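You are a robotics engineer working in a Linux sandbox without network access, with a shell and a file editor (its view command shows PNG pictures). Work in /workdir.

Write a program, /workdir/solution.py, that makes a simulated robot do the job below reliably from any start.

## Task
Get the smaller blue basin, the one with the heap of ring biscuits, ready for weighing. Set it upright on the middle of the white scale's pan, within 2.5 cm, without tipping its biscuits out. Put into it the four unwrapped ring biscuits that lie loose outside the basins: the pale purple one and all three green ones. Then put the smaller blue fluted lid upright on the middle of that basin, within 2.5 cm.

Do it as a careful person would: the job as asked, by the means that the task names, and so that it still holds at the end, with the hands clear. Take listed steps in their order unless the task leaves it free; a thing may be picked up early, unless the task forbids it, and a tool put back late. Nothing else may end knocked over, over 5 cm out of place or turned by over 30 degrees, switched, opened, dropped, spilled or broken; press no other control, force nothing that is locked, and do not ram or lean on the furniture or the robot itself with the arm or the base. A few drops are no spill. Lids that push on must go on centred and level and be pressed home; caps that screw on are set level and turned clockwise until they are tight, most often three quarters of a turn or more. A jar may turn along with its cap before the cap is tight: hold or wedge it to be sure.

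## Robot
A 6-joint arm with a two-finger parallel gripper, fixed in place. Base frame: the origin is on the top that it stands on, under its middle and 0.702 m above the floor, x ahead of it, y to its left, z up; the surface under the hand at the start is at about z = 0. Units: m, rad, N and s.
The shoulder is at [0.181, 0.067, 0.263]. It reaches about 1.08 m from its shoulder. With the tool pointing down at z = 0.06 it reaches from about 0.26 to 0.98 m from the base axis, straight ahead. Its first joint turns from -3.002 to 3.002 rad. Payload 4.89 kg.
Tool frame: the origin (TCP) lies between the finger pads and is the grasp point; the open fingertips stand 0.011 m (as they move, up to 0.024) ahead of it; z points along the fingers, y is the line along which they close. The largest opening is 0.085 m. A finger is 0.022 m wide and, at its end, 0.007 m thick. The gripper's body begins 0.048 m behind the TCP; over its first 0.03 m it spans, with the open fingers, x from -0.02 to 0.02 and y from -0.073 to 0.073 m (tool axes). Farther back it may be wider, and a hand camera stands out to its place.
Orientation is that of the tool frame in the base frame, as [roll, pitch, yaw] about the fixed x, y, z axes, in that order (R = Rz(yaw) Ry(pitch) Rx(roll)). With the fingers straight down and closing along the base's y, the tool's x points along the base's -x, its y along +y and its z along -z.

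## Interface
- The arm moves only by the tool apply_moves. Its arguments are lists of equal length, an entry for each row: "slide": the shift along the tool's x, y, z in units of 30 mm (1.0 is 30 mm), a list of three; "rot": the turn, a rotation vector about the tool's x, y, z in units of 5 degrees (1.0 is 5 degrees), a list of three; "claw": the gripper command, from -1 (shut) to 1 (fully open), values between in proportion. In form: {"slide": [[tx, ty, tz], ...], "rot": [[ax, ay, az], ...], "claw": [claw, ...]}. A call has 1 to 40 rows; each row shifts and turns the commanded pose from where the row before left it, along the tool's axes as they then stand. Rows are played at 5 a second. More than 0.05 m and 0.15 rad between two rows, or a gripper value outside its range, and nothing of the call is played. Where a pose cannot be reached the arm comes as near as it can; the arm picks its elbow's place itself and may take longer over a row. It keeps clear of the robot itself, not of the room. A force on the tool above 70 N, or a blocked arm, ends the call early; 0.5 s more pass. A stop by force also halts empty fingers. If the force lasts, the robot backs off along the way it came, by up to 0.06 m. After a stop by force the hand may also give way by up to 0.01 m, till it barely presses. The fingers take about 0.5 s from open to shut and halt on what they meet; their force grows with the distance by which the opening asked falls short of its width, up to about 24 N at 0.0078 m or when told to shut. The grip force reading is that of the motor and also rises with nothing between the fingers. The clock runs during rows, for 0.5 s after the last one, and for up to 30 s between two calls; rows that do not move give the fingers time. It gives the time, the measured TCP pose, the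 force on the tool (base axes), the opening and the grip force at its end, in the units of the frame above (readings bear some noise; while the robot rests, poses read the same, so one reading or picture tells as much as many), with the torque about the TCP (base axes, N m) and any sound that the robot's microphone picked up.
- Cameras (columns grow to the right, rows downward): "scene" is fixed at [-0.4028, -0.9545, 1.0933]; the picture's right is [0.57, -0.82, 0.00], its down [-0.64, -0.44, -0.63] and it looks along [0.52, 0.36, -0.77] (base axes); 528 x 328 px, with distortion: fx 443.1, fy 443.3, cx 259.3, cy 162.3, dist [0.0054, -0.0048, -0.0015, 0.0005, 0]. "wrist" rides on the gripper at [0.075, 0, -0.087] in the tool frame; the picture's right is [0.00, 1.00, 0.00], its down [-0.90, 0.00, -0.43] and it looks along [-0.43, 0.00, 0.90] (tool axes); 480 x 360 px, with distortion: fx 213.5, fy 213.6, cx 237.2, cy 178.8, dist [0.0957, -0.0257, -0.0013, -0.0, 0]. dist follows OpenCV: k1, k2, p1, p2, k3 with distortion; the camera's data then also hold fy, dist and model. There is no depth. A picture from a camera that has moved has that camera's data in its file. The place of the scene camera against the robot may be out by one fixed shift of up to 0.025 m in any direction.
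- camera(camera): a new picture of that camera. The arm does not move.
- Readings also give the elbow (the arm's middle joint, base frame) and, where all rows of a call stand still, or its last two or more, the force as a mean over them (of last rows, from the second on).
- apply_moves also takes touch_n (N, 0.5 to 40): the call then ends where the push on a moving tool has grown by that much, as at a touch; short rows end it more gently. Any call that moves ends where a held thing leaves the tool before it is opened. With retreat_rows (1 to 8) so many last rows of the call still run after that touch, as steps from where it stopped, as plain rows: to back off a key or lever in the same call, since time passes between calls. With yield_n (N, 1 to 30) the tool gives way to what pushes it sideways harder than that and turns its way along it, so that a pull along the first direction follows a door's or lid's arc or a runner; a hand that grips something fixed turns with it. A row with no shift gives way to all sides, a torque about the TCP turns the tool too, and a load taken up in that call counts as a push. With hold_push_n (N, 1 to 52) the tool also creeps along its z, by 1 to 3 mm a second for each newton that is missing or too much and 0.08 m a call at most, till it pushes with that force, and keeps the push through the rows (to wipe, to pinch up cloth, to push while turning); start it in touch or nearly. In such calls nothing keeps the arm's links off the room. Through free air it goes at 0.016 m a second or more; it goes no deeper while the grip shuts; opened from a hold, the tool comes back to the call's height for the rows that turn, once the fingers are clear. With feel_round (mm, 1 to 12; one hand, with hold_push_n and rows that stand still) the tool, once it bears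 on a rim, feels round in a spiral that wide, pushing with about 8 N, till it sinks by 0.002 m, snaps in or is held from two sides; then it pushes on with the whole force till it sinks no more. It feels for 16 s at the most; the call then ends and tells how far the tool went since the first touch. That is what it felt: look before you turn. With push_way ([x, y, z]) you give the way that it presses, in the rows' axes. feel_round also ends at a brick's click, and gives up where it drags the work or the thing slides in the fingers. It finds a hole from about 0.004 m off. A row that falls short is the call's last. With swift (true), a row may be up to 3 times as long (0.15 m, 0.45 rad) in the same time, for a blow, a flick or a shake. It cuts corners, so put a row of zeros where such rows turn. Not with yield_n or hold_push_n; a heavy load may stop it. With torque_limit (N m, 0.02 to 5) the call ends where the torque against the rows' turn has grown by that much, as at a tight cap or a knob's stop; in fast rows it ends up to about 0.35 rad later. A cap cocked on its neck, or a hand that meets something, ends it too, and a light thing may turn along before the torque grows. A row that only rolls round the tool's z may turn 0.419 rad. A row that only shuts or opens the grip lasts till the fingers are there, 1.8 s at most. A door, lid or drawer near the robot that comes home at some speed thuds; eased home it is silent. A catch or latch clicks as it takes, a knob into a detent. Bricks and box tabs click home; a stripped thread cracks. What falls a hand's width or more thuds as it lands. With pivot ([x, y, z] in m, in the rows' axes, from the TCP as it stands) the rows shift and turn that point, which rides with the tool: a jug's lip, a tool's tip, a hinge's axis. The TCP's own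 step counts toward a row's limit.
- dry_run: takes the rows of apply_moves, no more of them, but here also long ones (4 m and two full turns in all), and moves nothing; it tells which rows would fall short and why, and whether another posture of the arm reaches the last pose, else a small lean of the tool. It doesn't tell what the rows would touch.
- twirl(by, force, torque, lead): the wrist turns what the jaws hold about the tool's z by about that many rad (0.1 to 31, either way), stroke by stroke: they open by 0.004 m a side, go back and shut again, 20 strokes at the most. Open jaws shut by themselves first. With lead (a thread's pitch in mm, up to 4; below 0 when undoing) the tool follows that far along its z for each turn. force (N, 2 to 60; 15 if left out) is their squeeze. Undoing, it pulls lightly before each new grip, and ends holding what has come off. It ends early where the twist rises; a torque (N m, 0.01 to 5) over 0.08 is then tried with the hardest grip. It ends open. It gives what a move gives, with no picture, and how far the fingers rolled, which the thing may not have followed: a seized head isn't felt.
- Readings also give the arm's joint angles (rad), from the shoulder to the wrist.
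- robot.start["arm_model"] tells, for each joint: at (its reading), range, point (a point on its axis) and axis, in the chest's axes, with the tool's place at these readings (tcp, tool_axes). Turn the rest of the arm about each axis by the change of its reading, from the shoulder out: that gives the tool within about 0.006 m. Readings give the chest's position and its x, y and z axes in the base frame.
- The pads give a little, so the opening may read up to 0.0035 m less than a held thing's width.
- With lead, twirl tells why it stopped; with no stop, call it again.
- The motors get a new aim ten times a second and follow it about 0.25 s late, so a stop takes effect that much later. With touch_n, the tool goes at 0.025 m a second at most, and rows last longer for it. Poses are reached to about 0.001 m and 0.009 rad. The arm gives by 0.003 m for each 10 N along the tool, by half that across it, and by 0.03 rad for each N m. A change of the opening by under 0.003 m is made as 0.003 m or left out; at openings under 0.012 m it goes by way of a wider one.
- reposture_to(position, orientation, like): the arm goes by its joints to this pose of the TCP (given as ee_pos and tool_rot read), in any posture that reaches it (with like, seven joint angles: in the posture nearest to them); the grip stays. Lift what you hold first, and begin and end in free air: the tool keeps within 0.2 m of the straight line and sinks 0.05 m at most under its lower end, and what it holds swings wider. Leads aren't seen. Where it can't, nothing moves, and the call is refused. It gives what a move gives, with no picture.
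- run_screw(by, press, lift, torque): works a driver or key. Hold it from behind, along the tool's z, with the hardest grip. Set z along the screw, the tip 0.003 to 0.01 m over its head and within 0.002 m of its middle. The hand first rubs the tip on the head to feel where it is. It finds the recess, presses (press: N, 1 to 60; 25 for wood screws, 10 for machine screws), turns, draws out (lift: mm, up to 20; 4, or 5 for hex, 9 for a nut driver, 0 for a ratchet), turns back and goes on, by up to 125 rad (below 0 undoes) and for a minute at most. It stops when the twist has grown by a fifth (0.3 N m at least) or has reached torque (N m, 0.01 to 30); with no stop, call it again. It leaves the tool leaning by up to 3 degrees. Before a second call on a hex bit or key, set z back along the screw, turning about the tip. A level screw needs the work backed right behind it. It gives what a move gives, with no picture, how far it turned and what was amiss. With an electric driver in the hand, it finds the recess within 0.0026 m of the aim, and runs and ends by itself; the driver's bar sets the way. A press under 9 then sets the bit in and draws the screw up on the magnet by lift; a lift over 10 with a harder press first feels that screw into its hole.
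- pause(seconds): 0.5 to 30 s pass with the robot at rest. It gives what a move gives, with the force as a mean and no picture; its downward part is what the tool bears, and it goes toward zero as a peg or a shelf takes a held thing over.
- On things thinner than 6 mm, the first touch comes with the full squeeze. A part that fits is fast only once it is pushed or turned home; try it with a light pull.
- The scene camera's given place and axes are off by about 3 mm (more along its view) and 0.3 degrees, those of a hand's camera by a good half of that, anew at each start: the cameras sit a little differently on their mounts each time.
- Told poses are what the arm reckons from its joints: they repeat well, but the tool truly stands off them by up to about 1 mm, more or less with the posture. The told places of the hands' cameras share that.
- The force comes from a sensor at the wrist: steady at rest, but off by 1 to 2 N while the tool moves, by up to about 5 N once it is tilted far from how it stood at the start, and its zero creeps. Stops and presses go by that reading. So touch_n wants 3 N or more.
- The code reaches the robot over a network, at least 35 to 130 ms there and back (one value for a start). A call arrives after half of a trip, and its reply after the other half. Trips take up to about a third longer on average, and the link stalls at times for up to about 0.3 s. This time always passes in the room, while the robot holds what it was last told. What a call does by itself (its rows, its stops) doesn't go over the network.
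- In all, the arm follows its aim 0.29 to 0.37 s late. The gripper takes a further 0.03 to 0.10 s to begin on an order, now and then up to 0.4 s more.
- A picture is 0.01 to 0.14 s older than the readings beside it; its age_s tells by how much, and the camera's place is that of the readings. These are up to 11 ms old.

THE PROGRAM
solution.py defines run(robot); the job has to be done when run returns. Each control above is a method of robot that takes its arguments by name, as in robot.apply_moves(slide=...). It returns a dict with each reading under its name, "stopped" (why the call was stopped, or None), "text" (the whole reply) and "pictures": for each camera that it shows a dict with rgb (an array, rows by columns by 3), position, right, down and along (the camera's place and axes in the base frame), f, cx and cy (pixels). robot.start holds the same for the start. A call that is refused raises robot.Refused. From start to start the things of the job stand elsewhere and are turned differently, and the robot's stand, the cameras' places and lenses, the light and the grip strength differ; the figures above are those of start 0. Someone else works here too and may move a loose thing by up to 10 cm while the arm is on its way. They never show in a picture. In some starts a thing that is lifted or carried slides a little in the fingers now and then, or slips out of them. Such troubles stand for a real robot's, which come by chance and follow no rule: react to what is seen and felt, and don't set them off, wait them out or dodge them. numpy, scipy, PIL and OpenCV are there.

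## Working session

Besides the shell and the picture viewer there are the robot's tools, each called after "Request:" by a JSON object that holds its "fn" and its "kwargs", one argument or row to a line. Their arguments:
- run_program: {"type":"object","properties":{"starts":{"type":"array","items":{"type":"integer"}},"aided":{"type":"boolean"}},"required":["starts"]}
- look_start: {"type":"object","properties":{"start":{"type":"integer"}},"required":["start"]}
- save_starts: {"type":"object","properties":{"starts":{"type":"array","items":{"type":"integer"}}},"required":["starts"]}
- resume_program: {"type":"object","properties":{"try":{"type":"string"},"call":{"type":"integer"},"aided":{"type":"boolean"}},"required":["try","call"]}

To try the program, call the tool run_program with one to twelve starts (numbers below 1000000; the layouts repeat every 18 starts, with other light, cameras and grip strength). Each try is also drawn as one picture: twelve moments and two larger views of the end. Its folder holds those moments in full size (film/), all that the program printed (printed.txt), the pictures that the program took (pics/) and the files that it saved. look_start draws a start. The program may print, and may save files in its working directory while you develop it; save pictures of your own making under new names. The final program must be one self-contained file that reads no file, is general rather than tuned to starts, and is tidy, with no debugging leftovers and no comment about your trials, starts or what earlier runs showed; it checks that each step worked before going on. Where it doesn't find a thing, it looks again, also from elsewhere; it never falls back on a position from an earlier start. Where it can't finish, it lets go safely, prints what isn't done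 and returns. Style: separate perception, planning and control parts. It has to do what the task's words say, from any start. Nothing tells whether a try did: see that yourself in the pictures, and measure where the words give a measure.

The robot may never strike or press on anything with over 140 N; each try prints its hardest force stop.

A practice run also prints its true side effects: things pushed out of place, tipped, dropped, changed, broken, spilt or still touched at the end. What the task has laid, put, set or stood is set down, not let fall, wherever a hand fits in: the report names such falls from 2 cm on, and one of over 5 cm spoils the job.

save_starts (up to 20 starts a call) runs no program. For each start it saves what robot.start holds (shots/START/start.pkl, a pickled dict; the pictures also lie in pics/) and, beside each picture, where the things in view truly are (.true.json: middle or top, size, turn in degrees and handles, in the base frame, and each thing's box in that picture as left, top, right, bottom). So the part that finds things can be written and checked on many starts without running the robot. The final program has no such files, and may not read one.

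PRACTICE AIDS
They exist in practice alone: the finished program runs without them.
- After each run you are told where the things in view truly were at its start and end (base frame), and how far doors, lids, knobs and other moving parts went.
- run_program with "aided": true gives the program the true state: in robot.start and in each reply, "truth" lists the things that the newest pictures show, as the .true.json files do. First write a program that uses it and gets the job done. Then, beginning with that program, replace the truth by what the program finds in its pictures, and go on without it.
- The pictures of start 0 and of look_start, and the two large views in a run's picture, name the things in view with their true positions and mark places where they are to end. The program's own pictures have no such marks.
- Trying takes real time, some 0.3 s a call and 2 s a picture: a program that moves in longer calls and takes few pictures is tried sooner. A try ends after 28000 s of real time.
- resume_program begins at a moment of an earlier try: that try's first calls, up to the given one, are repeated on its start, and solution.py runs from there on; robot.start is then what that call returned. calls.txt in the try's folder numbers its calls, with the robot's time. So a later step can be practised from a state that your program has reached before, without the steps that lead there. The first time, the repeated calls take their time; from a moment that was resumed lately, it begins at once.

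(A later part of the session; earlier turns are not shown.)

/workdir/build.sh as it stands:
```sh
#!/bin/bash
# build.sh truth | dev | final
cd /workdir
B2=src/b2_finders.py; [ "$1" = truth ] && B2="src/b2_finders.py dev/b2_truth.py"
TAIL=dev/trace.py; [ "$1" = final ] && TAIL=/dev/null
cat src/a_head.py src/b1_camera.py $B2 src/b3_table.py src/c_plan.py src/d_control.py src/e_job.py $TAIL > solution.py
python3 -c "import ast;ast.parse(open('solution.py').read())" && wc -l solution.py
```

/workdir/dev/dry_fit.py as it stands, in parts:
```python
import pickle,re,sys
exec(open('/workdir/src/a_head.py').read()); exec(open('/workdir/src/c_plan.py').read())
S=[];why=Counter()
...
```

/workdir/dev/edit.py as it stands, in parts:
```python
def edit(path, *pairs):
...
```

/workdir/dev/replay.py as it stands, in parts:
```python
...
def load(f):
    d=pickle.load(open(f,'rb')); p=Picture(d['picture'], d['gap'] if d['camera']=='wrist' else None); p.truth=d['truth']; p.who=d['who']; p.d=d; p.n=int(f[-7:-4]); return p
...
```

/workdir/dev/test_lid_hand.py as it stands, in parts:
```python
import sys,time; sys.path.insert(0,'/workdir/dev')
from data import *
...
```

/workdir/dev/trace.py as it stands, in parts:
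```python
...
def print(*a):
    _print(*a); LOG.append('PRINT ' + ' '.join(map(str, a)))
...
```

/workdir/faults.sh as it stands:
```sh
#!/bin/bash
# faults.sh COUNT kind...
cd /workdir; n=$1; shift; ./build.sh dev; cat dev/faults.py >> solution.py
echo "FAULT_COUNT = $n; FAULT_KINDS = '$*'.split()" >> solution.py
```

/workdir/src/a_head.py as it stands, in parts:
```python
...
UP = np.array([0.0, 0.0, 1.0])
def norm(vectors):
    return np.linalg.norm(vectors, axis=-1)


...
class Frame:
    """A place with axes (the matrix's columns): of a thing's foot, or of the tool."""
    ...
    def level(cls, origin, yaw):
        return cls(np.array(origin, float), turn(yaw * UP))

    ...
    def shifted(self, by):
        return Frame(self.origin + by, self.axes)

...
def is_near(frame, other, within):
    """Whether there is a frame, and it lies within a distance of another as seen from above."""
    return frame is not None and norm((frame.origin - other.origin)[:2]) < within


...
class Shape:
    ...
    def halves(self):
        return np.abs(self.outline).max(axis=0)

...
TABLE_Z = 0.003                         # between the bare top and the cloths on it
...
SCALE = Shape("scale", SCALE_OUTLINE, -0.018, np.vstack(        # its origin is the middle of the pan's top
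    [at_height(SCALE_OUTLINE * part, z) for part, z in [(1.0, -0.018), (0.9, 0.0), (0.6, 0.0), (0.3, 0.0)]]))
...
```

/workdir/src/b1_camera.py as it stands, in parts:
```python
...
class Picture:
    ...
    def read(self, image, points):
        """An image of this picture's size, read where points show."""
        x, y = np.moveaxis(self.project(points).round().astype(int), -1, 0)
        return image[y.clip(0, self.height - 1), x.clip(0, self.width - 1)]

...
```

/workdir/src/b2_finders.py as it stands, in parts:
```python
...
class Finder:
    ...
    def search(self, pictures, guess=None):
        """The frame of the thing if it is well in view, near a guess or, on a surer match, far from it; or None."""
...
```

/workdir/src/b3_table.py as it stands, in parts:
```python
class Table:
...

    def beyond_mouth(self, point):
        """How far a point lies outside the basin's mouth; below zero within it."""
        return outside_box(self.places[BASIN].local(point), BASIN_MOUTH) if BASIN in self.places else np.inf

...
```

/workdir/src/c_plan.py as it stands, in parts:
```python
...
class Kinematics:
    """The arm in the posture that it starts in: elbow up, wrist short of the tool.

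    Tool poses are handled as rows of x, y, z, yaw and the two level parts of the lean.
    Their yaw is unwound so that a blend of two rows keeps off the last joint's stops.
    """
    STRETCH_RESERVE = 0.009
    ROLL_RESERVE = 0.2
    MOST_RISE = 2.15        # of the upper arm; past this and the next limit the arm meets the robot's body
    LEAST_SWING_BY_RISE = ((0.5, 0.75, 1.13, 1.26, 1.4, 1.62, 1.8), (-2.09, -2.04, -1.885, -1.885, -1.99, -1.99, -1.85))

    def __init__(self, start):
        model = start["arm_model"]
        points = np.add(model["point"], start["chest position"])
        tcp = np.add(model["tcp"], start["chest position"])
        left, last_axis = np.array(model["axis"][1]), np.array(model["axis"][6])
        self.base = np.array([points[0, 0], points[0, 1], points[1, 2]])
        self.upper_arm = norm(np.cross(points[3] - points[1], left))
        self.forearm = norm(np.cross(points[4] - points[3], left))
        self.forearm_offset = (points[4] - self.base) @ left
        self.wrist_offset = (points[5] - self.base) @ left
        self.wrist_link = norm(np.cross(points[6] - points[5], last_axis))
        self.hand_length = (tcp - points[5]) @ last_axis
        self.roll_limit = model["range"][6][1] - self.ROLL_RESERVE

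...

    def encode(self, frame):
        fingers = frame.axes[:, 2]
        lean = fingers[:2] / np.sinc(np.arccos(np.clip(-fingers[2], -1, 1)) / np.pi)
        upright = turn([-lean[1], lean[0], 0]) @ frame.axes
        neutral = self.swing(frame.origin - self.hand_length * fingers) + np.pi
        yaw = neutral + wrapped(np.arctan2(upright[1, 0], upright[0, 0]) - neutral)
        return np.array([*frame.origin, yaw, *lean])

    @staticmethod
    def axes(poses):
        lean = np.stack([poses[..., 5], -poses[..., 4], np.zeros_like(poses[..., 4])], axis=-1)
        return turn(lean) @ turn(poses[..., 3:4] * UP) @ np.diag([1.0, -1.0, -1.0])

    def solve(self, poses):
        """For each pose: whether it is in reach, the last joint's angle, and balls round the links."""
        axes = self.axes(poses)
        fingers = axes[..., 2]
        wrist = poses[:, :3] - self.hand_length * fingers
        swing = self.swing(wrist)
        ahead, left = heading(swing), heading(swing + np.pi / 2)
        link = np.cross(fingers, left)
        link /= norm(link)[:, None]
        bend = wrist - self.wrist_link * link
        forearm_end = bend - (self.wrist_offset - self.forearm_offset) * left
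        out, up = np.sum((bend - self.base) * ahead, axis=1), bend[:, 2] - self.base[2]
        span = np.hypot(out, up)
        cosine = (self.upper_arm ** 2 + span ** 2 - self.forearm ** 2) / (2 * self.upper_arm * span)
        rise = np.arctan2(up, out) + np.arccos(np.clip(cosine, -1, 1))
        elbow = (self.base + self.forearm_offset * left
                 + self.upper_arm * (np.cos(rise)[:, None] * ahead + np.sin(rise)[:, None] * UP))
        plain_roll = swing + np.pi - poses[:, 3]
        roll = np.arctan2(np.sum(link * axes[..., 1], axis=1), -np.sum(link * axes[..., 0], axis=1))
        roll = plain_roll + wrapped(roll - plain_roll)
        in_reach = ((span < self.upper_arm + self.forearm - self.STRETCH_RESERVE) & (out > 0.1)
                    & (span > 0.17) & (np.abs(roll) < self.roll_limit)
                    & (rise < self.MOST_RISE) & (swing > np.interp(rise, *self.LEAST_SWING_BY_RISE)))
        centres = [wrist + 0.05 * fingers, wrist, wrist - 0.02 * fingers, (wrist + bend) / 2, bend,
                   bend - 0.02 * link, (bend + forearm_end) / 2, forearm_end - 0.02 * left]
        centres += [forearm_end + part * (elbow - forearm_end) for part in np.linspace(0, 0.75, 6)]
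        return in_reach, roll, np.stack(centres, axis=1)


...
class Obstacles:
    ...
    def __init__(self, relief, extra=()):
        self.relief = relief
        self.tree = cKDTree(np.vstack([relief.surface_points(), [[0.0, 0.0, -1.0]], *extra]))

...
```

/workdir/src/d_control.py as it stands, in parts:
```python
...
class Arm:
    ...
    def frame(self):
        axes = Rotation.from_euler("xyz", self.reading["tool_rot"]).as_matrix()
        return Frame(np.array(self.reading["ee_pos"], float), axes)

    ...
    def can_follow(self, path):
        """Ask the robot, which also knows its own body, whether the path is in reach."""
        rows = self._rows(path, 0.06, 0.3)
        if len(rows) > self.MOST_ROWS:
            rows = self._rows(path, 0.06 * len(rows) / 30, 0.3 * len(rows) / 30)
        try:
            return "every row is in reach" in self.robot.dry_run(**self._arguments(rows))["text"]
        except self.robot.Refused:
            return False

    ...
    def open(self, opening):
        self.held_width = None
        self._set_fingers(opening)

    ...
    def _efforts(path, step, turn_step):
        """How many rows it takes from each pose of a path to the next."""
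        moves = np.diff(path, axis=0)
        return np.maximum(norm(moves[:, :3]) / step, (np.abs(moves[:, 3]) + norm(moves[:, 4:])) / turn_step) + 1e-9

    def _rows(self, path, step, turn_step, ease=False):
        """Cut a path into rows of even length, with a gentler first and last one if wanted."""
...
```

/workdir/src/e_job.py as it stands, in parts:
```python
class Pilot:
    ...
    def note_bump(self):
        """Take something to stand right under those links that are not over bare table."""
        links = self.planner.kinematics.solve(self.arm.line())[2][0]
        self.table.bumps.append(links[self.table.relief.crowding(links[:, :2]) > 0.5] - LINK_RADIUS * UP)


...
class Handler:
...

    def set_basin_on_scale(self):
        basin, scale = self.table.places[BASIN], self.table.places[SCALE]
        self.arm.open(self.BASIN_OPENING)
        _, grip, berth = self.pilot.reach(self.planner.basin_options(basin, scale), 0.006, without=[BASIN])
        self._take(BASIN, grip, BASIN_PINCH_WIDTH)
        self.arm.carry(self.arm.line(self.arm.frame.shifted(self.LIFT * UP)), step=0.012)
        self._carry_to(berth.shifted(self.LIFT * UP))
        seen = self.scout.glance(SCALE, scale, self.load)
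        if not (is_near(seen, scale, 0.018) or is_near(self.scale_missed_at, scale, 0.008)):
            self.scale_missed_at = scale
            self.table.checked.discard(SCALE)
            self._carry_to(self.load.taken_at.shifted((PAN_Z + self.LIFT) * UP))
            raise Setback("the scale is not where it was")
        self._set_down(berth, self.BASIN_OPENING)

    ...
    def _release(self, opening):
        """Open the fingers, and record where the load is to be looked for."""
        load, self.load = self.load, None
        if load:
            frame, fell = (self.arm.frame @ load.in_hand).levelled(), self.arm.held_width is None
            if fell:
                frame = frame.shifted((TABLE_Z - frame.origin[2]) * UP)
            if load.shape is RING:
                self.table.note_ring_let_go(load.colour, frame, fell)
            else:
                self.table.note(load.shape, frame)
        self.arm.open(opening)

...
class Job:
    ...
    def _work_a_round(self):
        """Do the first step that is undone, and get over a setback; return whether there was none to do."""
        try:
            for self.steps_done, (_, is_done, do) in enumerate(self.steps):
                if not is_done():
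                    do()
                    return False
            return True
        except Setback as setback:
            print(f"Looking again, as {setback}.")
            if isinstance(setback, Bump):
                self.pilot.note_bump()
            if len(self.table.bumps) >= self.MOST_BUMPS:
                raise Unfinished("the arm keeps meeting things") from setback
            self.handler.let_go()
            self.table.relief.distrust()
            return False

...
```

```bash
cd /workdir; cat > /tmp/e.py <<'E'
import sys; sys.path.insert(0,'/workdir/dev')
from edit import edit
edit('/workdir/src/c_plan.py',
 (('    MOST_RISE = 2.15','\n    def __init__(self, start)'),''),
 ('''        in_reach = ((span < self.upper_arm + self.forearm - self.STRETCH_RESERVE) & (out > 0.1)
                    & (span > 0.17) & (np.abs(roll) < self.roll_limit)
                    & (rise < self.MOST_RISE) & (swing > np.interp(rise, *self.LEAST_SWING_BY_RISE)))
''','''        in_reach = ((span < self.upper_arm + self.forearm - self.STRETCH_RESERVE) & (out > 0.14) & (span > 0.17)
                    & (np.abs(roll) < self.roll_limit) & (swing > self.least_swing(self.upper_arm * np.cos(rise), out)))
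'''),
 ('''    def encode(self, frame):''','''    @staticmethod
    def least_swing(elbow_out, wrist_out):
        """How far the arm may swing toward the post on its stand, by how far out its bulky joints are."""
        return np.maximum(np.interp(elbow_out, (0.085, 0.12, 0.185, 0.29, 0.33), (-1.985, -1.88, -1.88, -2.04, -2.15)),
                          np.interp(wrist_out, (0.29, 0.4), (-1.835, -2.15)))

    def encode(self, frame):'''))
edit('/workdir/src/d_control.py',
 ('''        rows = self._rows(path, 0.06, 0.3)
        if len(rows) > self.MOST_ROWS:
            rows = self._rows(path, 0.06 * len(rows) / 30, 0.3 * len(rows) / 30)
''','''        coarseness = max(1.0, self._efforts(path, 0.02, 0.1).sum() / (self.MOST_ROWS - 1))
        rows = self._rows(path, 0.02 * coarseness, 0.1 * coarseness)
'''))
edit('/workdir/src/b3_table.py',
 ('''    def beyond_mouth(self, point):''','''    def ground_under(self, point):
        """The height at which a thing that falls from a point is likely to come to rest."""
        scale = self.places.get(SCALE)
        return scale.origin[2] if is_near(scale, Frame.level(point, 0.0), SCALE.halves[0]) else TABLE_Z

    def beyond_mouth(self, point):'''))
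edit('/workdir/src/e_job.py',
 ('''frame.shifted((TABLE_Z - frame.origin[2]) * UP)''','''frame.shifted((self.table.ground_under(frame.origin) - frame.origin[2]) * UP)'''),
 ('''            if isinstance(setback, Bump):
                self.pilot.note_bump()
''','''            if isinstance(setback, NoWay):
                self.table.checked.clear()
            if isinstance(setback, Bump):
                self.pilot.note_bump()
'''))
E
python3 /tmp/e.py; ./build.sh dev; python3 - <<'E'
exec(open('/workdir/dev/dry_fit.py').read().split("if __name__")[0])
P=np.array([s['pose'] for s in S]); B=np.array([s['bad'] for s in S]); ok=kin.solve(P)[0]
print('bad but allowed',(B&ok).sum(),'good but barred',(~B&~ok).sum(), 'of',B.sum(),(~B).sum()); print(P[B&ok].round(2))
E
sed -n 14,22p src/c_plan.py; awk 'length>120' src/*.py
```

```text
1729 solution.py
bad but allowed 7 good but barred 702 of 588 35841
[[ 0.26 -0.09  0.29  1.19  0.23  0.58]
 [ 0.13 -0.26  0.06 -0.54  0.02  0.2 ]
 [ 0.2  -0.2   0.09  1.02  0.32  0.53]
 [ 0.11 -0.26  0.02  2.68 -0.38  0.19]
 [ 0.18 -0.26  0.03  0.44  0.23  0.49]
 [ 0.22 -0.21  0.07  1.17  0.22  0.51]
 [ 0.13 -0.25  0.07 -0.38 -0.44  0.32]]
    ROLL_RESERVE = 0.2

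    def __init__(self, start):
        model = start["arm_model"]
        points = np.add(model["point"], start["chest position"])
        tcp = np.add(model["tcp"], start["chest position"])
        left, last_axis = np.array(model["axis"][1]), np.array(model["axis"][6])
        self.base = np.array([points[0, 0], points[0, 1], points[1, 2]])
        self.upper_arm = norm(np.cross(points[3] - points[1], left))
```

```bash
cd /workdir; cat > dev/moved.py <<'E'
import sys,glob,pickle,json,re,numpy as np
for d in sorted(sum([glob.glob('/workdir/runs/'+a+'_*') for a in sys.argv[1:]],[])):
    k=int(d.split('start')[1])%18
    T0=json.load(open(f'/workdir/shots/{k}/pics/000_scene.true.json'))['things']
    try: L=open(d+'/log.txt').read().split('\n')
    except FileNotFoundError: continue
    grips=[(int(l.split()[0]),np.array(eval(re.search(r'p=(\[.*?\])',l)[1]))) for l in L if 'grip_' in l]
    told=set()
    for f in sorted(glob.glob(d+'/p*.pkl')):
        n=int(f[-7:-4]); T=pickle.load(open(f,'rb'))['truth'] or []
        for t in T:
            c=np.array(t.get('centre',t.get('top')))
            same=[np.array(u.get('centre',u.get('top'))) for u in T0 if u['name']==t['name']]
            if not same or 'packet' in t['name'] and len(same)>3: continue
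            if t['name']=='ring biscuit' and (c[2]>0.0146 or any(g[0]<n for g in grips) and c[2]>0.02): continue
            j=np.argmin([np.linalg.norm((c-s)[:2]) for s in same]); dist=np.linalg.norm((c-same[j])[:2])
            if 0.012<dist<0.13 and not any(g[0]<n and np.linalg.norm((g[1]-same[j])[:2])<0.1 for g in grips) and (t['name'],j) not in told and len(same)<15:
                told.add((t['name'],j)); print(d[-11:],'call',n,t['name'],same[j],'->',c,'first grip',grips[0][0] if grips else None)
E
python3 dev/moved.py 012 013 015 016 018 | grep -v 'packet\|sweet\|wrapper' | head -40
```

```text
/012_start1 call 23 ring biscuit [ 0.385 -0.439  0.025] -> [ 0.393 -0.424  0.011] first grip 35
/012_start7 call 16 ring biscuit [ 0.37  -0.038  0.03 ] -> [ 0.375 -0.065  0.011] first grip 40
/012_start7 call 21 ring biscuit [ 0.372 -0.015  0.017] -> [ 0.342 -0.02   0.011] first grip 40
/013_start1 call 21 ring biscuit [ 0.385 -0.439  0.025] -> [ 0.393 -0.424  0.011] first grip 35
013_start15 call 16 ring biscuit [ 0.359 -0.38   0.017] -> [ 0.393 -0.353  0.011] first grip 45
013_start15 call 18 ring biscuit [ 0.313 -0.369  0.026] -> [ 0.333 -0.362  0.011] first grip 45
/013_start7 call 31 ring biscuit [ 0.37  -0.038  0.03 ] -> [ 0.375 -0.065  0.011] first grip 50
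/013_start7 call 31 ring biscuit [ 0.372 -0.015  0.017] -> [ 0.342 -0.02   0.011] first grip 50
015_start15 call 11 ring biscuit [ 0.313 -0.369  0.026] -> [ 0.333 -0.362  0.011] first grip 35
015_start15 call 16 ring biscuit [ 0.359 -0.38   0.017] -> [ 0.393 -0.353  0.011] first grip 35
015_start20 call 16 ring biscuit [ 0.384 -0.439  0.026] -> [ 0.396 -0.488  0.011] first grip 40
015_start22 call 21 ring biscuit [ 0.455 -0.439  0.025] -> [ 0.464 -0.424  0.011] first grip 45
015_start27 call 1 ring biscuit [ 0.349 -0.404  0.026] -> [ 0.335 -0.412  0.011] first grip 45
015_start27 call 1 ring biscuit [ 0.376 -0.429  0.03 ] -> [ 0.361 -0.452  0.011] first grip 45
015_start29 call 13 ring biscuit [ 0.313 -0.369  0.026] -> [ 0.333 -0.362  0.011] first grip 35
015_start29 call 16 ring biscuit [ 0.341 -0.394  0.03 ] -> [ 0.393 -0.353  0.011] first grip 35
016_start43 call 16 ring biscuit [ 0.37  -0.038  0.03 ] -> [ 0.375 -0.065  0.011] first grip 45
016_start43 call 36 ring biscuit [ 0.372 -0.015  0.017] -> [ 0.342 -0.02   0.011] first grip 45
016_start47 call 16 ring biscuit [ 0.341 -0.394  0.03 ] -> [ 0.393 -0.353  0.011] first grip 51
016_start47 call 18 ring biscuit [ 0.313 -0.369  0.026] -> [ 0.333 -0.362  0.011] first grip 51
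018_start15 call 11 ring biscuit [ 0.313 -0.369  0.026] -> [ 0.333 -0.362  0.011] first grip 35
018_start15 call 16 ring biscuit [ 0.359 -0.38   0.017] -> [ 0.393 -0.353  0.011] first grip 35
018_start38 call 11 ring biscuit [ 0.384 -0.439  0.026] -> [ 0.396 -0.488  0.011] first grip 35
018_start40 call 1 ring biscuit [ 0.455 -0.439  0.025] -> [ 0.464 -0.424  0.011] first grip 45
018_start43 call 16 ring biscuit [ 0.37  -0.038  0.03 ] -> [ 0.375 -0.065  0.011] first grip 50
018_start43 call 41 ring biscuit [ 0.372 -0.015  0.017] -> [ 0.342 -0.02   0.011] first grip 50
```

```bash
cd /workdir; ./faults.sh 2 slip_basin slip_ring
```

```text
1729 solution.py
```

Request:
{"fn": "run_program", "kwargs": {
  "starts": [53,15,46,42,45,48],
  "aided": true
}}

```text
start 53: the program ran to its end; ended at 367 s after 203 calls; force stops 0; side effects: none; picture: runs/021_start53/film.png
truly, at the start (base frame, m): small serving basin middle [0.414, -0.442, 0.034], turned 135.0 degrees; scale pan top [0.195, -0.836, 0.043], turned 16.0 degrees; ring biscuit middle [0.526, -0.502, 0.007], turned 136.0 degrees; ring biscuit middle [0.687, -0.593, 0.008], turned 130.0 degrees; ring biscuit middle [0.004, -0.689, 0.014], turned 103.0 degrees; ring biscuit middle [0.472, -0.569, 0.008], turned -54.0 degrees; small fluted lid middle [0.371, -0.766, 0.028], turned 132.0 degrees; ring biscuit middle [0.412, -0.465, 0.03], turned 149.0 degrees; ring biscuit middle [0.384, -0.439, 0.026], turned -145.0 degrees; ring biscuit middle [0.455, -0.439, 0.025], turned 81.0 degrees; ring biscuit middle [0.352, -0.462, 0.019], turned -38.0 degrees; ring biscuit middle [0.43, -0.45, 0.017], turned -118.0 degrees; ring biscuit middle [0.396, -0.488, 0.011], turned -28.0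 degrees; ring biscuit middle [0.37, -0.448, 0.011], turned 32.0 degrees; ring biscuit middle [0.404, -0.433, 0.011], turned -74.0 degrees; ring biscuit middle [0.464, -0.424, 0.011], turned 129.0 degrees
truly, at the end (base frame, m): small serving basin middle [0.192, -0.832, 0.077], turned -167.0 degrees; scale pan top [0.195, -0.836, 0.043], turned 16.0 degrees; ring biscuit middle [0.205, -0.799, 0.066], turned 133.0 degrees; ring biscuit middle [0.687, -0.593, 0.008], turned 130.0 degrees; ring biscuit middle [0.004, -0.689, 0.014], turned 103.0 degrees; ring biscuit middle [0.166, -0.798, 0.062], turned -124.0 degrees; small fluted lid middle [0.371, -0.766, 0.028], turned 132.0 degrees; ring biscuit middle [0.161, -0.852, 0.068], turned -65.0 degrees; ring biscuit middle [0.157, -0.829, 0.053], turned -1.0 degrees; ring biscuit middle [0.172, -0.776, 0.053], turned -151.0 degrees; ring biscuit middle [0.194, -0.844, 0.059], turned -146.0 degrees; ring biscuit middle [0.198, -0.817, 0.053], turned -71.0 degrees; ring biscuit middle [0.167, -0.869, 0.053], turned 98.0 degrees; ring biscuit middle [0.173, -0.896, 0.059], turned 26.0 degrees; ring biscuit middle [0.212, -0.875, 0.053], turned 27.0 degrees; wallet flap middle [0.044, -0.843, 0.026], turned to -0.0 degrees (shut 0.0, open 175.0)
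truly, parts that move: wallet flap turns from 0 (shut) to 175 (open) degrees: -0 at the start, -0 to -0 on the way, -0 at the end; scale tare key slides from 0 (shut) to 2 (open) mm: -0 at the start, -0 to -0 on the way, -0 at the end
faults ['slip_ring', 'slip_basin']
Looking again, as what was held slipped out of the fingers.
Looking again, as there is no clear way for the arm.
Stopped, as the scale was not found. Not done: set the basin on the scale; put the loose biscuits into the basin; put the lid on the basin.
calls 203 time 366.9 cpu 139.6

start 15: the program ran to its end; ended at 471 s after 351 calls; force stops 0; side effects: none; picture: runs/021_start15/film.png
truly, at the start (base frame, m): small serving basin middle [0.343, -0.371, 0.034], turned 135.0 degrees; scale pan top [0.124, -0.765, 0.043], turned 16.0 degrees; ring biscuit middle [0.434, -0.45, 0.007], turned 165.0 degrees; ring biscuit middle [0.631, -0.441, 0.008], turned 122.0 degrees; ring biscuit middle [0.103, -0.338, 0.014], turned 128.0 degrees; ring biscuit middle [0.448, -0.24, 0.008], turned -54.0 degrees; small fluted lid middle [0.3, -0.695, 0.028], turned 132.0 degrees; rubber scrap middle [0.129, -0.602, 0.008], turned 135.0 degrees; ring biscuit middle [0.281, -0.392, 0.019], turned -38.0 degrees; crumpled film bag middle [0.06, -0.389, 0.008], its own corners [[0.051, -0.322, 0.008], [-0.004, -0.366, 0.009], [0.066, -0.452, 0.007], [0.12, -0.408, 0.007]], 100% lying open; ring biscuit middle [0.341, -0.394, 0.03], turned 149.0 degrees; ring biscuit middle [0.313, -0.369, 0.026], turned -145.0 degrees; ring biscuit middle [0.325, -0.417, 0.011], turned -28.0 degrees; ring biscuit middle [0.3, -0.377, 0.011], turned 32.0 degrees; four-ring packet middle [0.371, -0.587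, 0.012], turned 128.0 degrees; ring biscuit middle [0.359, -0.38, 0.017], turned -118.0 degrees
truly, at the end (base frame, m): small serving basin middle [0.324, -0.392, 0.038], turned 103.0 degrees; scale pan top [0.124, -0.765, 0.043], turned 16.0 degrees; ring biscuit middle [0.434, -0.45, 0.007], turned 165.0 degrees; ring biscuit middle [0.631, -0.441, 0.008], turned 122.0 degrees; ring biscuit middle [0.103, -0.338, 0.014], turned 128.0 degrees; ring biscuit middle [0.448, -0.24, 0.008], turned -54.0 degrees; small fluted lid middle [0.3, -0.695, 0.028], turned 132.0 degrees; ring biscuit middle [0.365, -0.414, 0.029], turned 68.0 degrees; ring biscuit middle [0.273, -0.427, 0.017], turned -53.0 degrees; ring biscuit middle [0.339, -0.419, 0.015], turned 175.0 degrees; ring biscuit middle [0.304, -0.408, 0.015], turned 122.0 degrees; ring biscuit middle [0.301, -0.367, 0.029], turned -171.0 degrees; ring biscuit middle [0.258, -0.375, 0.022], turned -75.0 degrees; ring biscuit middle [0.378, -0.413, 0.013], turned 100.0 degrees; ring biscuit middle [0.324, -0.371, 0.013], turned -102.0 degrees; ring biscuit middle [0.284, -0.372, 0.015], turned -2.0 degrees
truly, parts that move: scale tare key slides from 0 (shut) to 2 (open) mm: -0 at the start, -0 to -0 on the way, -0 at the end; scale power key slides from 0 (shut) to 2 (open) mm: -0 at the start, -0 to -0 on the way, -0 at the end; wallet flap turns from 0 (shut) to 175 (open) degrees: -0 at the start, -0 to -0 on the way, -0 at the end
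faults ['slip_ring', 'slip_basin']
Looking again, as what was held slipped out of the fingers.
Looking again, as there is no clear way for the arm.
Looking again, as there is no clear way for the arm.
Looking again, as there is no clear way for the arm.
Looking again, as there is no clear way for the arm.
Looking again, as there is no clear way for the arm.
Looking again, as there is no clear way for the arm.
Looking again, as there is no clear way for the arm.
Looking again, as there is no clear way for the arm.
Looking again, as there is no clear way for the arm.
Looking again, as there is no clear way for the arm.
Looking again, as there is no clear way for the arm.
Looking again, as there is no clear way for the arm.
Looking again, as there is no clear way for the arm.
Looking again, as there is no clear way for the arm.
Looking again, as there is no clear way for the arm.
Looking again, as there is no clear way for the arm.
Looking again, as there is no clear way for the arm.
Looking again, as there is no clear way for the arm.
Looking again, as there is no clear way for the arm.
Looking again, as there is no clear way for the arm.
Looking again, as there is no clear way for the arm.
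Looking again, as there is no clear way for the arm.
Looking again, as there is no clear way for the arm.
Stopped, as too many attempts failed. Not done: set the basin on the scale; put the loose biscuits into the basin; put the lid on the basin.
calls 351 time 470.6 cpu 102.1

start 46: the program ran to its end; ended at 537 s after 288 calls; force stops 0; side effects: scale was pushed out of place; packet pink was pushed out of place; picture: runs/021_start46/film.png
truly, at the start (base frame, m): small serving basin middle [0.343, -0.442, 0.034], turned 135.0 degrees; scale pan top [0.124, -0.836, 0.043], turned 16.0 degrees; ring biscuit middle [0.41, -0.547, 0.007], turned 49.0 degrees; ring biscuit middle [0.61, -0.773, 0.008], turned 159.0 degrees; ring biscuit middle [0.026, -0.62, 0.014], turned 3.0 degrees; ring biscuit middle [0.536, -0.46, 0.008], turned -68.0 degrees; small fluted lid middle [0.3, -0.766, 0.028], turned 132.0 degrees; ring biscuit middle [0.281, -0.462, 0.019], turned -38.0 degrees; ring biscuit middle [0.313, -0.439, 0.026], turned -145.0 degrees; ring biscuit middle [0.341, -0.465, 0.03], turned 149.0 degrees; crumpled film bag middle [0.06, -0.46, 0.008], its own corners [[0.051, -0.392, 0.008], [-0.004, -0.436, 0.009], [0.066, -0.522, 0.007], [0.12, -0.478, 0.007]], 100% lying open; ring biscuit middle [0.3, -0.448, 0.011], turned 32.0 degrees; ring biscuit middle [0.325, -0.488, 0.011], turned -28.0 degrees; ring biscuit middle [0.333, -0.433, 0.011], turned -74.0 degrees; ring biscuit middle [0.359, -0.45, 0.017], turned -118.0 degrees; rubber scrap middle [0.129, -0.673, 0.008], turned 135.0 degrees
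truly, at the end (base frame, m): small serving basin middle [0.104, -0.902, 0.077], turned -158.0 degrees; scale pan top [0.104, -0.887, 0.043], turned 17.0 degrees; ring biscuit middle [0.145, -0.926, 0.068], turned 58.0 degrees; ring biscuit middle [0.365, -0.754, 0.042], turned -170.0 degrees; ring biscuit middle [0.133, -0.883, 0.068], turned -97.0 degrees; ring biscuit middle [0.085, -0.903, 0.069], turned -177.0 degrees; small fluted lid middle [0.316, -0.781, 0.028], turned 141.0 degrees; ring biscuit middle [0.127, -0.869, 0.053], turned -57.0 degrees; ring biscuit middle [0.106, -0.838, 0.053], turned -180.0 degrees; ring biscuit middle [0.087, -0.855, 0.06], turned 124.0 degrees; ring biscuit middle [0.137, -0.912, 0.053], turned -140.0 degrees; ring biscuit middle [0.101, -0.893, 0.056], turned -59.0 degrees; ring biscuit middle [0.15, -0.946, 0.053], turned 41.0 degrees; ring biscuit middle [0.062, -0.878, 0.053], turned 0.0 degrees; ring biscuit middle [0.102, -0.944, 0.053], turned -23.0 degrees; ring biscuit middle [0.072, -0.915, 0.053], turned 62.0 degrees
truly, parts that move: wallet flap turns from 0 (shut) to 175 (open) degrees: -0 at the start, -0 to -0 on the way, -0 at the end; scale tare key slides from 0 (shut) to 2 (open) mm: -0 at the start, -0 to -0 on the way, -0 at the end; scale power key slides from 0 (shut) to 2 (open) mm: -0 at the start, -0 to -0 on the way, -0 at the end
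faults ['slip_ring', 'slip_basin']
Looking again, as what is held has slid in the fingers.
While letting go, what is held has slid in the fingers.
Looking again, as the scale is not where it was.
While letting go, there is no clear way for the arm.
Looking again, as the arm fell short of its aim.
While letting go, the arm fell short of its aim.
Looking again, as what was held slipped out of the fingers.
Stopped, as no loose green ring biscuit was found. Not done: put the loose biscuits into the basin; put the lid on the basin.
calls 288 time 537.4 cpu 173.8

start 42: the program ran to its end; ended at 393 s after 268 calls; force stops 0; side effects: none; picture: runs/021_start42/film.png
truly, at the start (base frame, m): small serving basin middle [0.555, -0.019, 0.034], turned -180.0 degrees; scale pan top [0.679, -0.453, 0.043], turned 61.0 degrees; ring biscuit middle [0.675, 0.022, 0.007], turned -156.0 degrees; ring biscuit middle [0.797, 0.095, 0.008], turned -68.0 degrees; ring biscuit middle [0.344, -0.302, 0.014], turned -123.0 degrees; ring biscuit middle [0.602, 0.161, 0.008], turned -43.0 degrees; small fluted lid middle [0.753, -0.28, 0.028], turned 177.0 degrees; large fluted lid middle [0.257, -0.591, 0.27], turned 171.0 degrees; spare self-seal bag middle [0.116, -0.555, 0.25], its own corners [[0.133, -0.489, 0.249], [0.066, -0.509, 0.249], [0.097, -0.615, 0.25], [0.164, -0.595, 0.251]], 100% lying open; top self-seal bag middle [0.113, -0.553, 0.252], its own corners [[0.133, -0.488, 0.251], [0.065, -0.505, 0.251], [0.091, -0.612, 0.252], [0.159, -0.596, 0.252]], 100% lying open; spare self-seal bag middle [0.113, -0.556, 0.249], its own corners [[0.135, -0.492, 0.249], [0.067, -0.506, 0.248], [0.089, -0.614, 0.249], [0.157, -0.6, 0.249]], 100%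 lying open; crumpled film bag middle [0.368, -0.233, 0.008], its own corners [[0.313, -0.192, 0.008], [0.306, -0.261, 0.009], [0.416, -0.273, 0.007], [0.423, -0.203, 0.007]], 100% lying open; cloth-covered box middle [0.105, -0.621, 0.126], turned 180.0 degrees
truly, at the end (base frame, m): small serving basin middle [0.678, -0.454, 0.077], turned -119.0 degrees; small fluted lid middle [0.677, -0.455, 0.125], turned -119.0 degrees; digital scale middle [0.693, -0.461, 0.024], turned 61.0 degrees; scale tare key middle [0.784, -0.452, 0.033], slid to -0.0 (shut 0.0, open 0.002); rubber scrap middle [0.567, -0.334, 0.008], turned 180.0 degrees; wallet flap middle [0.577, -0.565, 0.026], turned to -0.0 degrees (shut 0.0, open 175.0); paper receipt middle [0.554, -0.545, 0.019], its own corners [[0.57, -0.503, 0.019], [0.531, -0.507, 0.019], [0.538, -0.586, 0.019], [0.577, -0.583, 0.019]], 100% lying open; leather wallet middle [0.577, -0.569, 0.013], turned 177.0 degrees; ring biscuit packet middle [0.678, -0.63, 0.015], turned -171.0 degrees; ring biscuit packet middle [0.715, -0.651, 0.026], turned -126.0 degrees; four-ring packet middle [0.727, -0.15, 0.012], turned 176.0 degrees; ring biscuit packet middle [0.644, -0.667, 0.023], turned -127.0 degrees; ring biscuit packet middle [0.604, -0.658, 0.023], turned -142.0 degrees; phone neck holder middle [0.883, -0.635, 0.015], turned -180.0 degrees; full carrier bag middle [0.826, -0.095, 0.029], turned 168.0 degrees; ring biscuit packet middle [0.685, -0.731, 0.045], turned -83.0 degrees
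truly, parts that move: scale tare key slides from 0 (shut) to 2 (open) mm: -0 at the start, -0 to -0 on the way, -0 at the end; scale power key slides from 0 (shut) to 2 (open) mm: -0 at the start, -0 to -0 on the way, -0 at the end; wallet flap turns from 0 (shut) to 175 (open) degrees: -0 at the start, -0 to -0 on the way, -0 at the end
faults ['slip_basin', 'slip_ring']
Looking again, as what was held slipped out of the fingers.
The job is done.
calls 268 time 393.2 cpu 63.5

start 45: the program ran to its end; ended at 411 s after 255 calls; force stops 0; side effects: none; picture: runs/021_start45/film.png
truly, at the start (base frame, m): small serving basin middle [0.379, -0.406, 0.034], turned 135.0 degrees; scale pan top [0.16, -0.8, 0.043], turned 16.0 degrees; ring biscuit middle [0.512, -0.29, 0.007], turned -2.0 degrees; ring biscuit middle [0.526, -0.455, 0.008], turned -49.0 degrees; ring biscuit middle [0.211, -0.535, 0.014], turned 8.0 degrees; ring biscuit middle [0.575, -0.407, 0.008], turned 113.0 degrees; small fluted lid middle [0.335, -0.73, 0.028], turned 132.0 degrees; ring biscuit middle [0.42, -0.403, 0.025], turned 81.0 degrees; ring biscuit middle [0.349, -0.404, 0.026], turned -145.0 degrees; ring biscuit middle [0.428, -0.388, 0.011], turned 129.0 degrees; ring biscuit middle [0.369, -0.397, 0.011], turned -74.0 degrees; ring biscuit middle [0.376, -0.429, 0.03], turned 149.0 degrees; ring biscuit middle [0.394, -0.415, 0.017], turned -118.0 degrees; ring biscuit middle [0.335, -0.412, 0.011], turned 32.0 degrees; ring biscuit middle [0.317, -0.427, 0.019], turned -38.0 degrees; ring biscuit middle [0.361, -0.452, 0.011], turned -28.0 degrees
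truly, at the end (base frame, m): small serving basin middle [0.16, -0.805, 0.077], turned -164.0 degrees; small fluted lid middle [0.16, -0.806, 0.125], turned -164.0 degrees; scale tare key middle [0.235, -0.874, 0.033], slid to -0.0 (shut 0.0, open 0.002); digital scale middle [0.164, -0.815, 0.024], turned 16.0 degrees; wallet flap middle [0.009, -0.807, 0.026], turned to -0.0 degrees (shut 0.0, open 175.0); rubber scrap middle [0.165, -0.637, 0.008], turned 135.0 degrees; paper receipt middle [0.007, -0.777, 0.019], its own corners [[0.048, -0.759, 0.019], [0.017, -0.733, 0.019], [-0.035, -0.795, 0.019], [-0.004, -0.82, 0.019]], 100% lying open; ring biscuit packet middle [0.034, -0.925, 0.015], turned 144.0 degrees; ring biscuit packet middle [0.045, -0.965, 0.026], turned -171.0 degrees; leather wallet middle [0.005, -0.81, 0.013], turned 132.0 degrees; phone neck holder middle [0.175, -1.073, 0.015], turned 135.0 degrees; ring biscuit packet middle [-0.016, -0.927, 0.023], turned -172.0 degrees; ring biscuit packet middle [-0.038, -0.892, 0.023], turned 173.0 degrees; four-ring packet middle [0.408, -0.62, 0.012], turned 131.0 degrees; ring biscuit packet middle [-0.033, -1.001, 0.045], turned -128.0 degrees; ring biscuit packet middle [-0.029, -0.99, 0.029], turned 169.0 degrees
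truly, parts that move: scale tare key slides from 0 (shut) to 2 (open) mm: -0 at the start, -0 to -0 on the way, -0 at the end; scale power key slides from 0 (shut) to 2 (open) mm: -0 at the start, -0 to -0 on the way, -0 at the end; wallet flap turns from 0 (shut) to 175 (open) degrees: -0 at the start, -0 to -0 on the way, -0 at the end
faults ['slip_ring', 'slip_basin']
Looking again, as what was held slipped out of the fingers.
Looking again, as what was held slipped out of the fingers.
The job is done.
calls 255 time 410.7 cpu 70.3

start 48: the program ran to its end; ended at 453 s after 281 calls; force stops 0; side effects: none; picture: runs/021_start48/film.png
truly, at the start (base frame, m): small serving basin middle [0.379, -0.406, 0.034], turned 135.0 degrees; scale pan top [0.16, -0.8, 0.043], turned 16.0 degrees; ring biscuit middle [0.573, -0.364, 0.007], turned 44.0 degrees; ring biscuit middle [0.667, -0.753, 0.008], turned 114.0 degrees; ring biscuit middle [0.21, -0.497, 0.014], turned -89.0 degrees; ring biscuit middle [0.521, -0.462, 0.008], turned -122.0 degrees; small fluted lid middle [0.335, -0.73, 0.028], turned 132.0 degrees; ring biscuit middle [0.42, -0.403, 0.025], turned 81.0 degrees; ring biscuit middle [0.376, -0.429, 0.03], turned 149.0 degrees; ring biscuit middle [0.428, -0.388, 0.011], turned 129.0 degrees; ring biscuit middle [0.394, -0.415, 0.017], turned -118.0 degrees; ring biscuit middle [0.349, -0.404, 0.026], turned -145.0 degrees; ring biscuit middle [0.369, -0.397, 0.011], turned -74.0 degrees; ring biscuit middle [0.361, -0.452, 0.011], turned -28.0 degrees; ring biscuit middle [0.335, -0.412, 0.011], turned 32.0 degrees; ring biscuit middle [0.317, -0.427, 0.019], turned -38.0 degrees
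truly, at the end (base frame, m): small serving basin middle [0.165, -0.802, 0.077], turned -163.0 degrees; small fluted lid middle [0.164, -0.802, 0.125], turned -163.0 degrees; digital scale middle [0.163, -0.816, 0.024], turned 16.0 degrees; scale power key middle [0.134, -0.903, 0.033], slid to -0.0 (shut 0.0, open 0.002); rubber scrap middle [0.165, -0.637, 0.008], turned 135.0 degrees; wallet flap middle [0.009, -0.807, 0.026], turned to -0.0 degrees (shut 0.0, open 175.0); paper receipt middle [0.007, -0.777, 0.019], its own corners [[0.048, -0.759, 0.019], [0.017, -0.733, 0.019], [-0.035, -0.795, 0.019], [-0.004, -0.82, 0.019]], 100% lying open; leather wallet middle [0.005, -0.81, 0.013], turned 132.0 degrees; ring biscuit packet middle [0.034, -0.925, 0.015], turned 144.0 degrees; ring biscuit packet middle [0.045, -0.965, 0.026], turned -171.0 degrees; four-ring packet middle [0.407, -0.62, 0.012], turned 130.0 degrees; phone neck holder middle [0.175, -1.073, 0.015], turned 135.0 degrees; ring biscuit packet middle [-0.016, -0.927, 0.023], turned -172.0 degrees; ring biscuit packet middle [-0.038, -0.892, 0.023], turned 173.0 degrees; full carrier bag middle [0.515, -0.653, 0.029], turned 123.0 degrees
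truly, parts that move: scale tare key slides from 0 (shut) to 2 (open) mm: -0 at the start, -0 to -0 on the way, -0 at the end; scale power key slides from 0 (shut) to 2 (open) mm: -0 at the start, -0 to -0 on the way, -0 at the end; wallet flap turns from 0 (shut) to 175 (open) degrees: -0 at the start, -0 to -0 on the way, -0 at the end
faults ['slip_basin', 'slip_ring']
Looking again, as what was held slipped out of the fingers.
Looking again, as what was held slipped out of the fingers.
What slipped by the basin lies nowhere outside it, so it is taken to have fallen in.
The job is done.
calls 281 time 452.5 cpu 121.5
```

```bash
cd /workdir; short() { grep -v ' picture \|rings (' | sed -E 's/ T=\[[^]]*\]//; s/\.0([],])/\1/g; s/set_basin_on_scale/SB/g; s/ rows=[0-9]+//' | cut -c1-${1:-170}; }; awk '/_take>grip_firmly/{f=1} f' runs/021_start46/log.txt | short | sed -n 1,48p
```

```text
45 t=73.3 SB>_take>grip_firmly p=[0.2991, -0.3977, 0.0547] rpy=[145, -0, 45] F=[-1.2, -1.1, 1.6] gap=0.0152 sq=44.2  
46 t=75.1 carry_>carry>follow p=[0.2993, -0.3981, 0.0831] rpy=[145, -0, 45] F=[-1.2, -2.4, 0.3] gap=0.0152 sq=43.4  
48 t=81.5 carry_>carry>follow p=[0.2272, -0.5389, 0.0834] rpy=[149, 1, 64] F=[-1.4, -1.3, -0.2] gap=0.0152 sq=43.8  
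49 t=84.0 carry_>carry>follow p=[0.1556, -0.6793, 0.1227] rpy=[150, -0, 82] F=[-0.7, -1.1, -1] gap=0.0152 sq=43.4  
PRINT FAULT slip_basin 18/29 at [ 0.156 -0.679  0.123]
50 t=85.3 _carry_to>reach>carry_ p=[0.1555, -0.6793, 0.1228] rpy=[150, -0, 83] F=[-2.1, -1.2, -0.1] gap=0.0273 sq=0.1  
51 t=86.5 _carry_to>reach>carry_ p=[0.1555, -0.6793, 0.1227] rpy=[150, -0, 83] F=[-1.9, -0.9, -0.2] gap=0.0273 sq=0.2  
52 t=88.0 carry_>go>follow p=[0.145, -0.6783, 0.1402] rpy=[150, -0, 83] F=[-0.1, -2.1, -0.2] gap=0.0273 sq=0.2  
53 t=89.3 _carry_to>reach>carry_ p=[0.146, -0.6785, 0.142] rpy=[149, -1, 83] F=[0.4, -2.4, 3.4] gap=0.0099 sq=43.8  
54 t=91.7 carry_>carry>follow p=[0.1103, -0.7661, 0.1345] rpy=[148, -1, 95] F=[0.2, 1.5, 3.5] gap=0.0087 sq=44.1  
PRINT Looking again, as what is held has slid in the fingers.
55 t=93.4 _carry_to_bare_table>go>follow p=[0.1101, -0.7674, 0.1724] rpy=[149, -1, 95] F=[-0.6, -1.3, -0.4] gap=0.0056 sq=41.9  
57 t=98.2 carry_>carry>follow p=[0.1129, -0.7253, 0.1903] rpy=[149, -0, 90] F=[-0.7, -1.5, -0.2] gap=0.0053 sq=41.3  
PRINT While letting go, what is held has slid in the fingers.
58 t=100.2 let_go>_lower>feel_toward p=[0.1134, -0.7248, 0.1712] rpy=[149, -0, 90] F=[-1.3, -1.2, -2.1] gap=0.0053 sq=41.5 stopped in row 7: the force on the tool changed
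59 t=101.6 _draw_back>_release>open p=[0.1134, -0.7249, 0.1712] rpy=[149, -0, 90] F=[-1.6, -1.2, -0.8] gap=0.0418 sq=0.1  
60 t=103.1 _draw_back>go>follow p=[0.0874, -0.7251, 0.2145] rpy=[149, -0, 90] F=[-0.6, -1.7, -0.4] gap=0.0418 sq=0.0  
62 t=105.9 _take_pair>reach>follow p=[0.1596, -0.7816, 0.2809] rpy=[180, -12, 98] F=[-0.4, -0.8, -0.6] gap=0.0418 sq=0.0  
64 t=107.6 _take_pair>go>follow p=[0.2008, -0.7756, 0.2806] rpy=[-180, -12, 99] F=[0, -0.5, -0.8] gap=0.0418 sq=0.1  
   confirm basin (0.3s): None (true [ 0.093 -0.689  0.005])
   search basin (2.5s): [ 0.0927 -0.6904  0.0066] yaw 1.6 tilt 0.0 match 0.93 err [-0.3 -1.4  1.6] dyaw -0.4
66 t=111.7 SB>SB>open p=[0.2007, -0.7756, 0.2807] rpy=[-180, -12, 99] F=[-0.4, -0.5, -0.8] gap=0.0418 sq=0.0  
68 t=114.7 SB>reach>follow p=[0.1895, -0.6866, 0.1098] rpy=[-145, -0, 92] F=[1.7, 0.2, -0.2] gap=0.0418 sq=0.0  
   confirm basin (0.5s): [ 0.0913 -0.689   0.007 ] yaw 1.6 tilt 0.0 match 0.87 err [-1.7 -0.   2. ] dyaw -0.4
70 t=116.8 _take>go>follow p=[0.1717, -0.6868, 0.0866] rpy=[-145, -0, 92] F=[2.1, -0.4, 1] gap=0.0418 sq=0.1  
71 t=119.2 SB>_take>feel_toward p=[0.1537, -0.6878, 0.0605] rpy=[-145, -0, 92] F=[2, -0.1, 0.8] gap=0.0418 sq=0.1  
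72 t=120.5 SB>_take>grip_firmly p=[0.1537, -0.6878, 0.0602] rpy=[-145, 0, 92] F=[2.1, 0.1, 0.5] gap=0.0155 sq=43.6  
73 t=122.3 carry_>carry>follow p=[0.1536, -0.6879, 0.0887] rpy=[-145, 0, 92] F=[2.2, -0.1, -1.6] gap=0.0155 sq=43.9  
75 t=125.3 carry_>carry>follow p=[0.1696, -0.7528, 0.1188] rpy=[-145, 0, 99] F=[1.7, 0.5, -1.4] gap=0.0155 sq=43.5  
76 t=127.4 carry_>carry>follow p=[0.1853, -0.8201, 0.1255] rpy=[-145, 0, 106] F=[1.9, -0.5, 0.1] gap=0.0155 sq=44.0  
   confirm scale (0.5s): None (true [ 0.104 -0.887  0.043])
79 t=130.8 carry_>carry>follow p=[0.1526, -0.6879, 0.1311] rpy=[-145, 0, 92] F=[1.6, -0.4, -1] gap=0.0155 sq=43.3  
PRINT Looking again, as the scale is not where it was.
80 t=132.6 _carry_to_bare_table>go>follow p=[0.1525, -0.6878, 0.1717] rpy=[-145, 0, 92] F=[1, -0.3, -1.1] gap=0.0155 sq=43.4  
PRINT While letting go, there is no clear way for the arm.
81 t=139.3 let_go>_lower>feel_toward p=[0.1525, -0.6877, 0.0595] rpy=[-145, 0, 92] F=[1.5, -0.3, 0.8] gap=0.0155 sq=43.7 stopped in row 30: the force on the tool changed 
82 t=140.7 _draw_back>_release>open p=[0.1524, -0.6877, 0.0595] rpy=[-145, 0, 92] F=[1.6, 0.2, 0.2] gap=0.0415 sq=0.0  
83 t=142.2 _draw_back>go>follow p=[0.1815, -0.6874, 0.1007] rpy=[-145, 0, 92] F=[0.5, 0, -0.3] gap=0.0415 sq=0.0  
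85 t=144.9 _take_pair>reach>follow p=[0.1473, -0.859, 0.2224] rpy=[-180, -3, 94] F=[0.5, -0.5, 0.1] gap=0.0415 sq=0.1  
87 t=146.6 _take_pair>go>follow p=[0.1059, -0.8615, 0.2226] rpy=[180, -2, 94] F=[0.8, -0.1, 0] gap=0.0415 sq=0.0  
   confirm scale (0.8s): None (true [ 0.104 -0.887  0.043])
   search scale (5.8s): [ 0.1039 -0.902   0.043 ] yaw 21.9 tilt 0.0 match 0.66 err [ -0.1 -15.   -0. ] dyaw 4.9
90 t=155.1 _take_pair>reach>follow p=[0.1136, -0.7434, 0.1745] rpy=[-180, -12, 93] F=[0.5, -1.1, -0.1] gap=0.0415 sq=0.1  
92 t=156.8 _take_pair>go>follow p=[0.0711, -0.7454, 0.1735] rpy=[180, -13, 92] F=[1.3, -0.3, -0.6] gap=0.0415 sq=0.1  
   confirm basin (0.9s): None (true [ 0.086 -0.689  0.005])
   search basin (10.1s): [ 0.0842 -0.6941  0.003 ] yaw 4.5 tilt 4.6 match 0.78 err [-1.8 -5.1 -2. ] dyaw 2.5
94 t=168.5 SB>SB>open p=[0.0711, -0.7454, 0.1735] rpy=[180, -13, 92] F=[1.2, -0.6, -0.8] gap=0.0415 sq=0.1  
96 t=171.1 SB>reach>follow p=[0.1812, -0.6775, 0.1051] rpy=[-145, 5, 94] F=[1.3, -0.4, -0.6] gap=0.0415 sq=0.0  
```

```bash
cd /workdir; short() { grep -v ' picture ' | sed -E 's/ T=\[[^]]*\]//; s/\.0([],])/\1/g; s/set_basin_on_scale/SB/g; s/ rows=[0-9]+//' | cut -c1-${1:-170}; }; grep -B7 'no clear way' runs/021_start53/log.txt | short; echo; grep -m1 -B9 'no clear way' runs/021_start15/log.txt | short 200
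```

```text
   rings (1.5s): p [-0.919 -0.428  0.054] 2.77, p [-0.906 -0.429  0.061] 2.71, p [-0.82  -0.52   0.102] 2.39, p [-0.9   -0.696  0.042] 2.57, p [-0.872 -0.359  0.003] 2.19
159 t=247.0 _take_pair>reach>follow p=[0.0414, -0.6429, 0.2128] rpy=[-180, 17, 25] F=[-0.8, -0.7, -0.8] gap=0.0423 sq=0.0  
161 t=248.6 _take_pair>go>follow p=[0.0595, -0.6806, 0.2124] rpy=[-180, 18, 25] F=[-0.7, -0.7, -1.2] gap=0.0423 sq=0.1  
   rings (0.8s): p [-0.044 -1.095  0.026] 2.07, p [-0.048 -1.177  0.007] 1.87, p [ 0.004 -1.04   0.039] 2.59, p [-0.007 -0.942  0.004] 2.33, g [ 0.007 -0.688  0.008] -0.2
163 t=251.0 take_ring>take_ring>open p=[0.0595, -0.6807, 0.2124] rpy=[-180, 18, 25] F=[-0.8, -0.6, -1.6] gap=0.0563 sq=0.1  
PRINT Looking again, as there is no clear way for the arm.

   search lid (0.6s): [ 0.3072 -0.7039  0.0011] yaw 131.5 tilt 3.5 match 0.81 err [ 7.2 -8.9 -4.9] dyaw -0.5
   rings (1.6s): p [-0.44  -1.055  0.003] 3.00, p [-0.194 -1.057  0.003] 2.34, g [-0.162 -0.995  0.003] 2.39, p [-0.124 -1.043  0.003] 2.53, p [-0.108 -1.1    0.003] 2.33, p [-0.086 -0.993  0.003] 2.1
58 t=96.4 _take_pair>reach>follow p=[0.2982, -0.4421, 0.1741] rpy=[-180, -12, 65] F=[-0.1, -0.2, 0.6] gap=0.042 sq=0.1  
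60 t=98.0 _take_pair>go>follow p=[0.3348, -0.4594, 0.1744] rpy=[180, -13, 65] F=[-0.3, -0.4, 0.1] gap=0.042 sq=0.0  
   confirm basin (0.6s): [ 0.3239 -0.3894  0.0083] yaw 102.9 tilt 0.0 match 0.93 err [-0.1  2.6 11.3] dyaw -0.1
   search basin (0.7s): [ 0.3239 -0.3894  0.0083] yaw 102.9 tilt 0.0 match 0.93 err [-0.1  2.6 11.3] dyaw -0.1
62 t=100.3 SB>SB>open p=[0.3348, -0.4593, 0.1744] rpy=[180, -13, 65] F=[-0.3, -0.5, -0.2] gap=0.042 sq=0.0  
PRINT Looking again, as there is no clear way for the arm.
```

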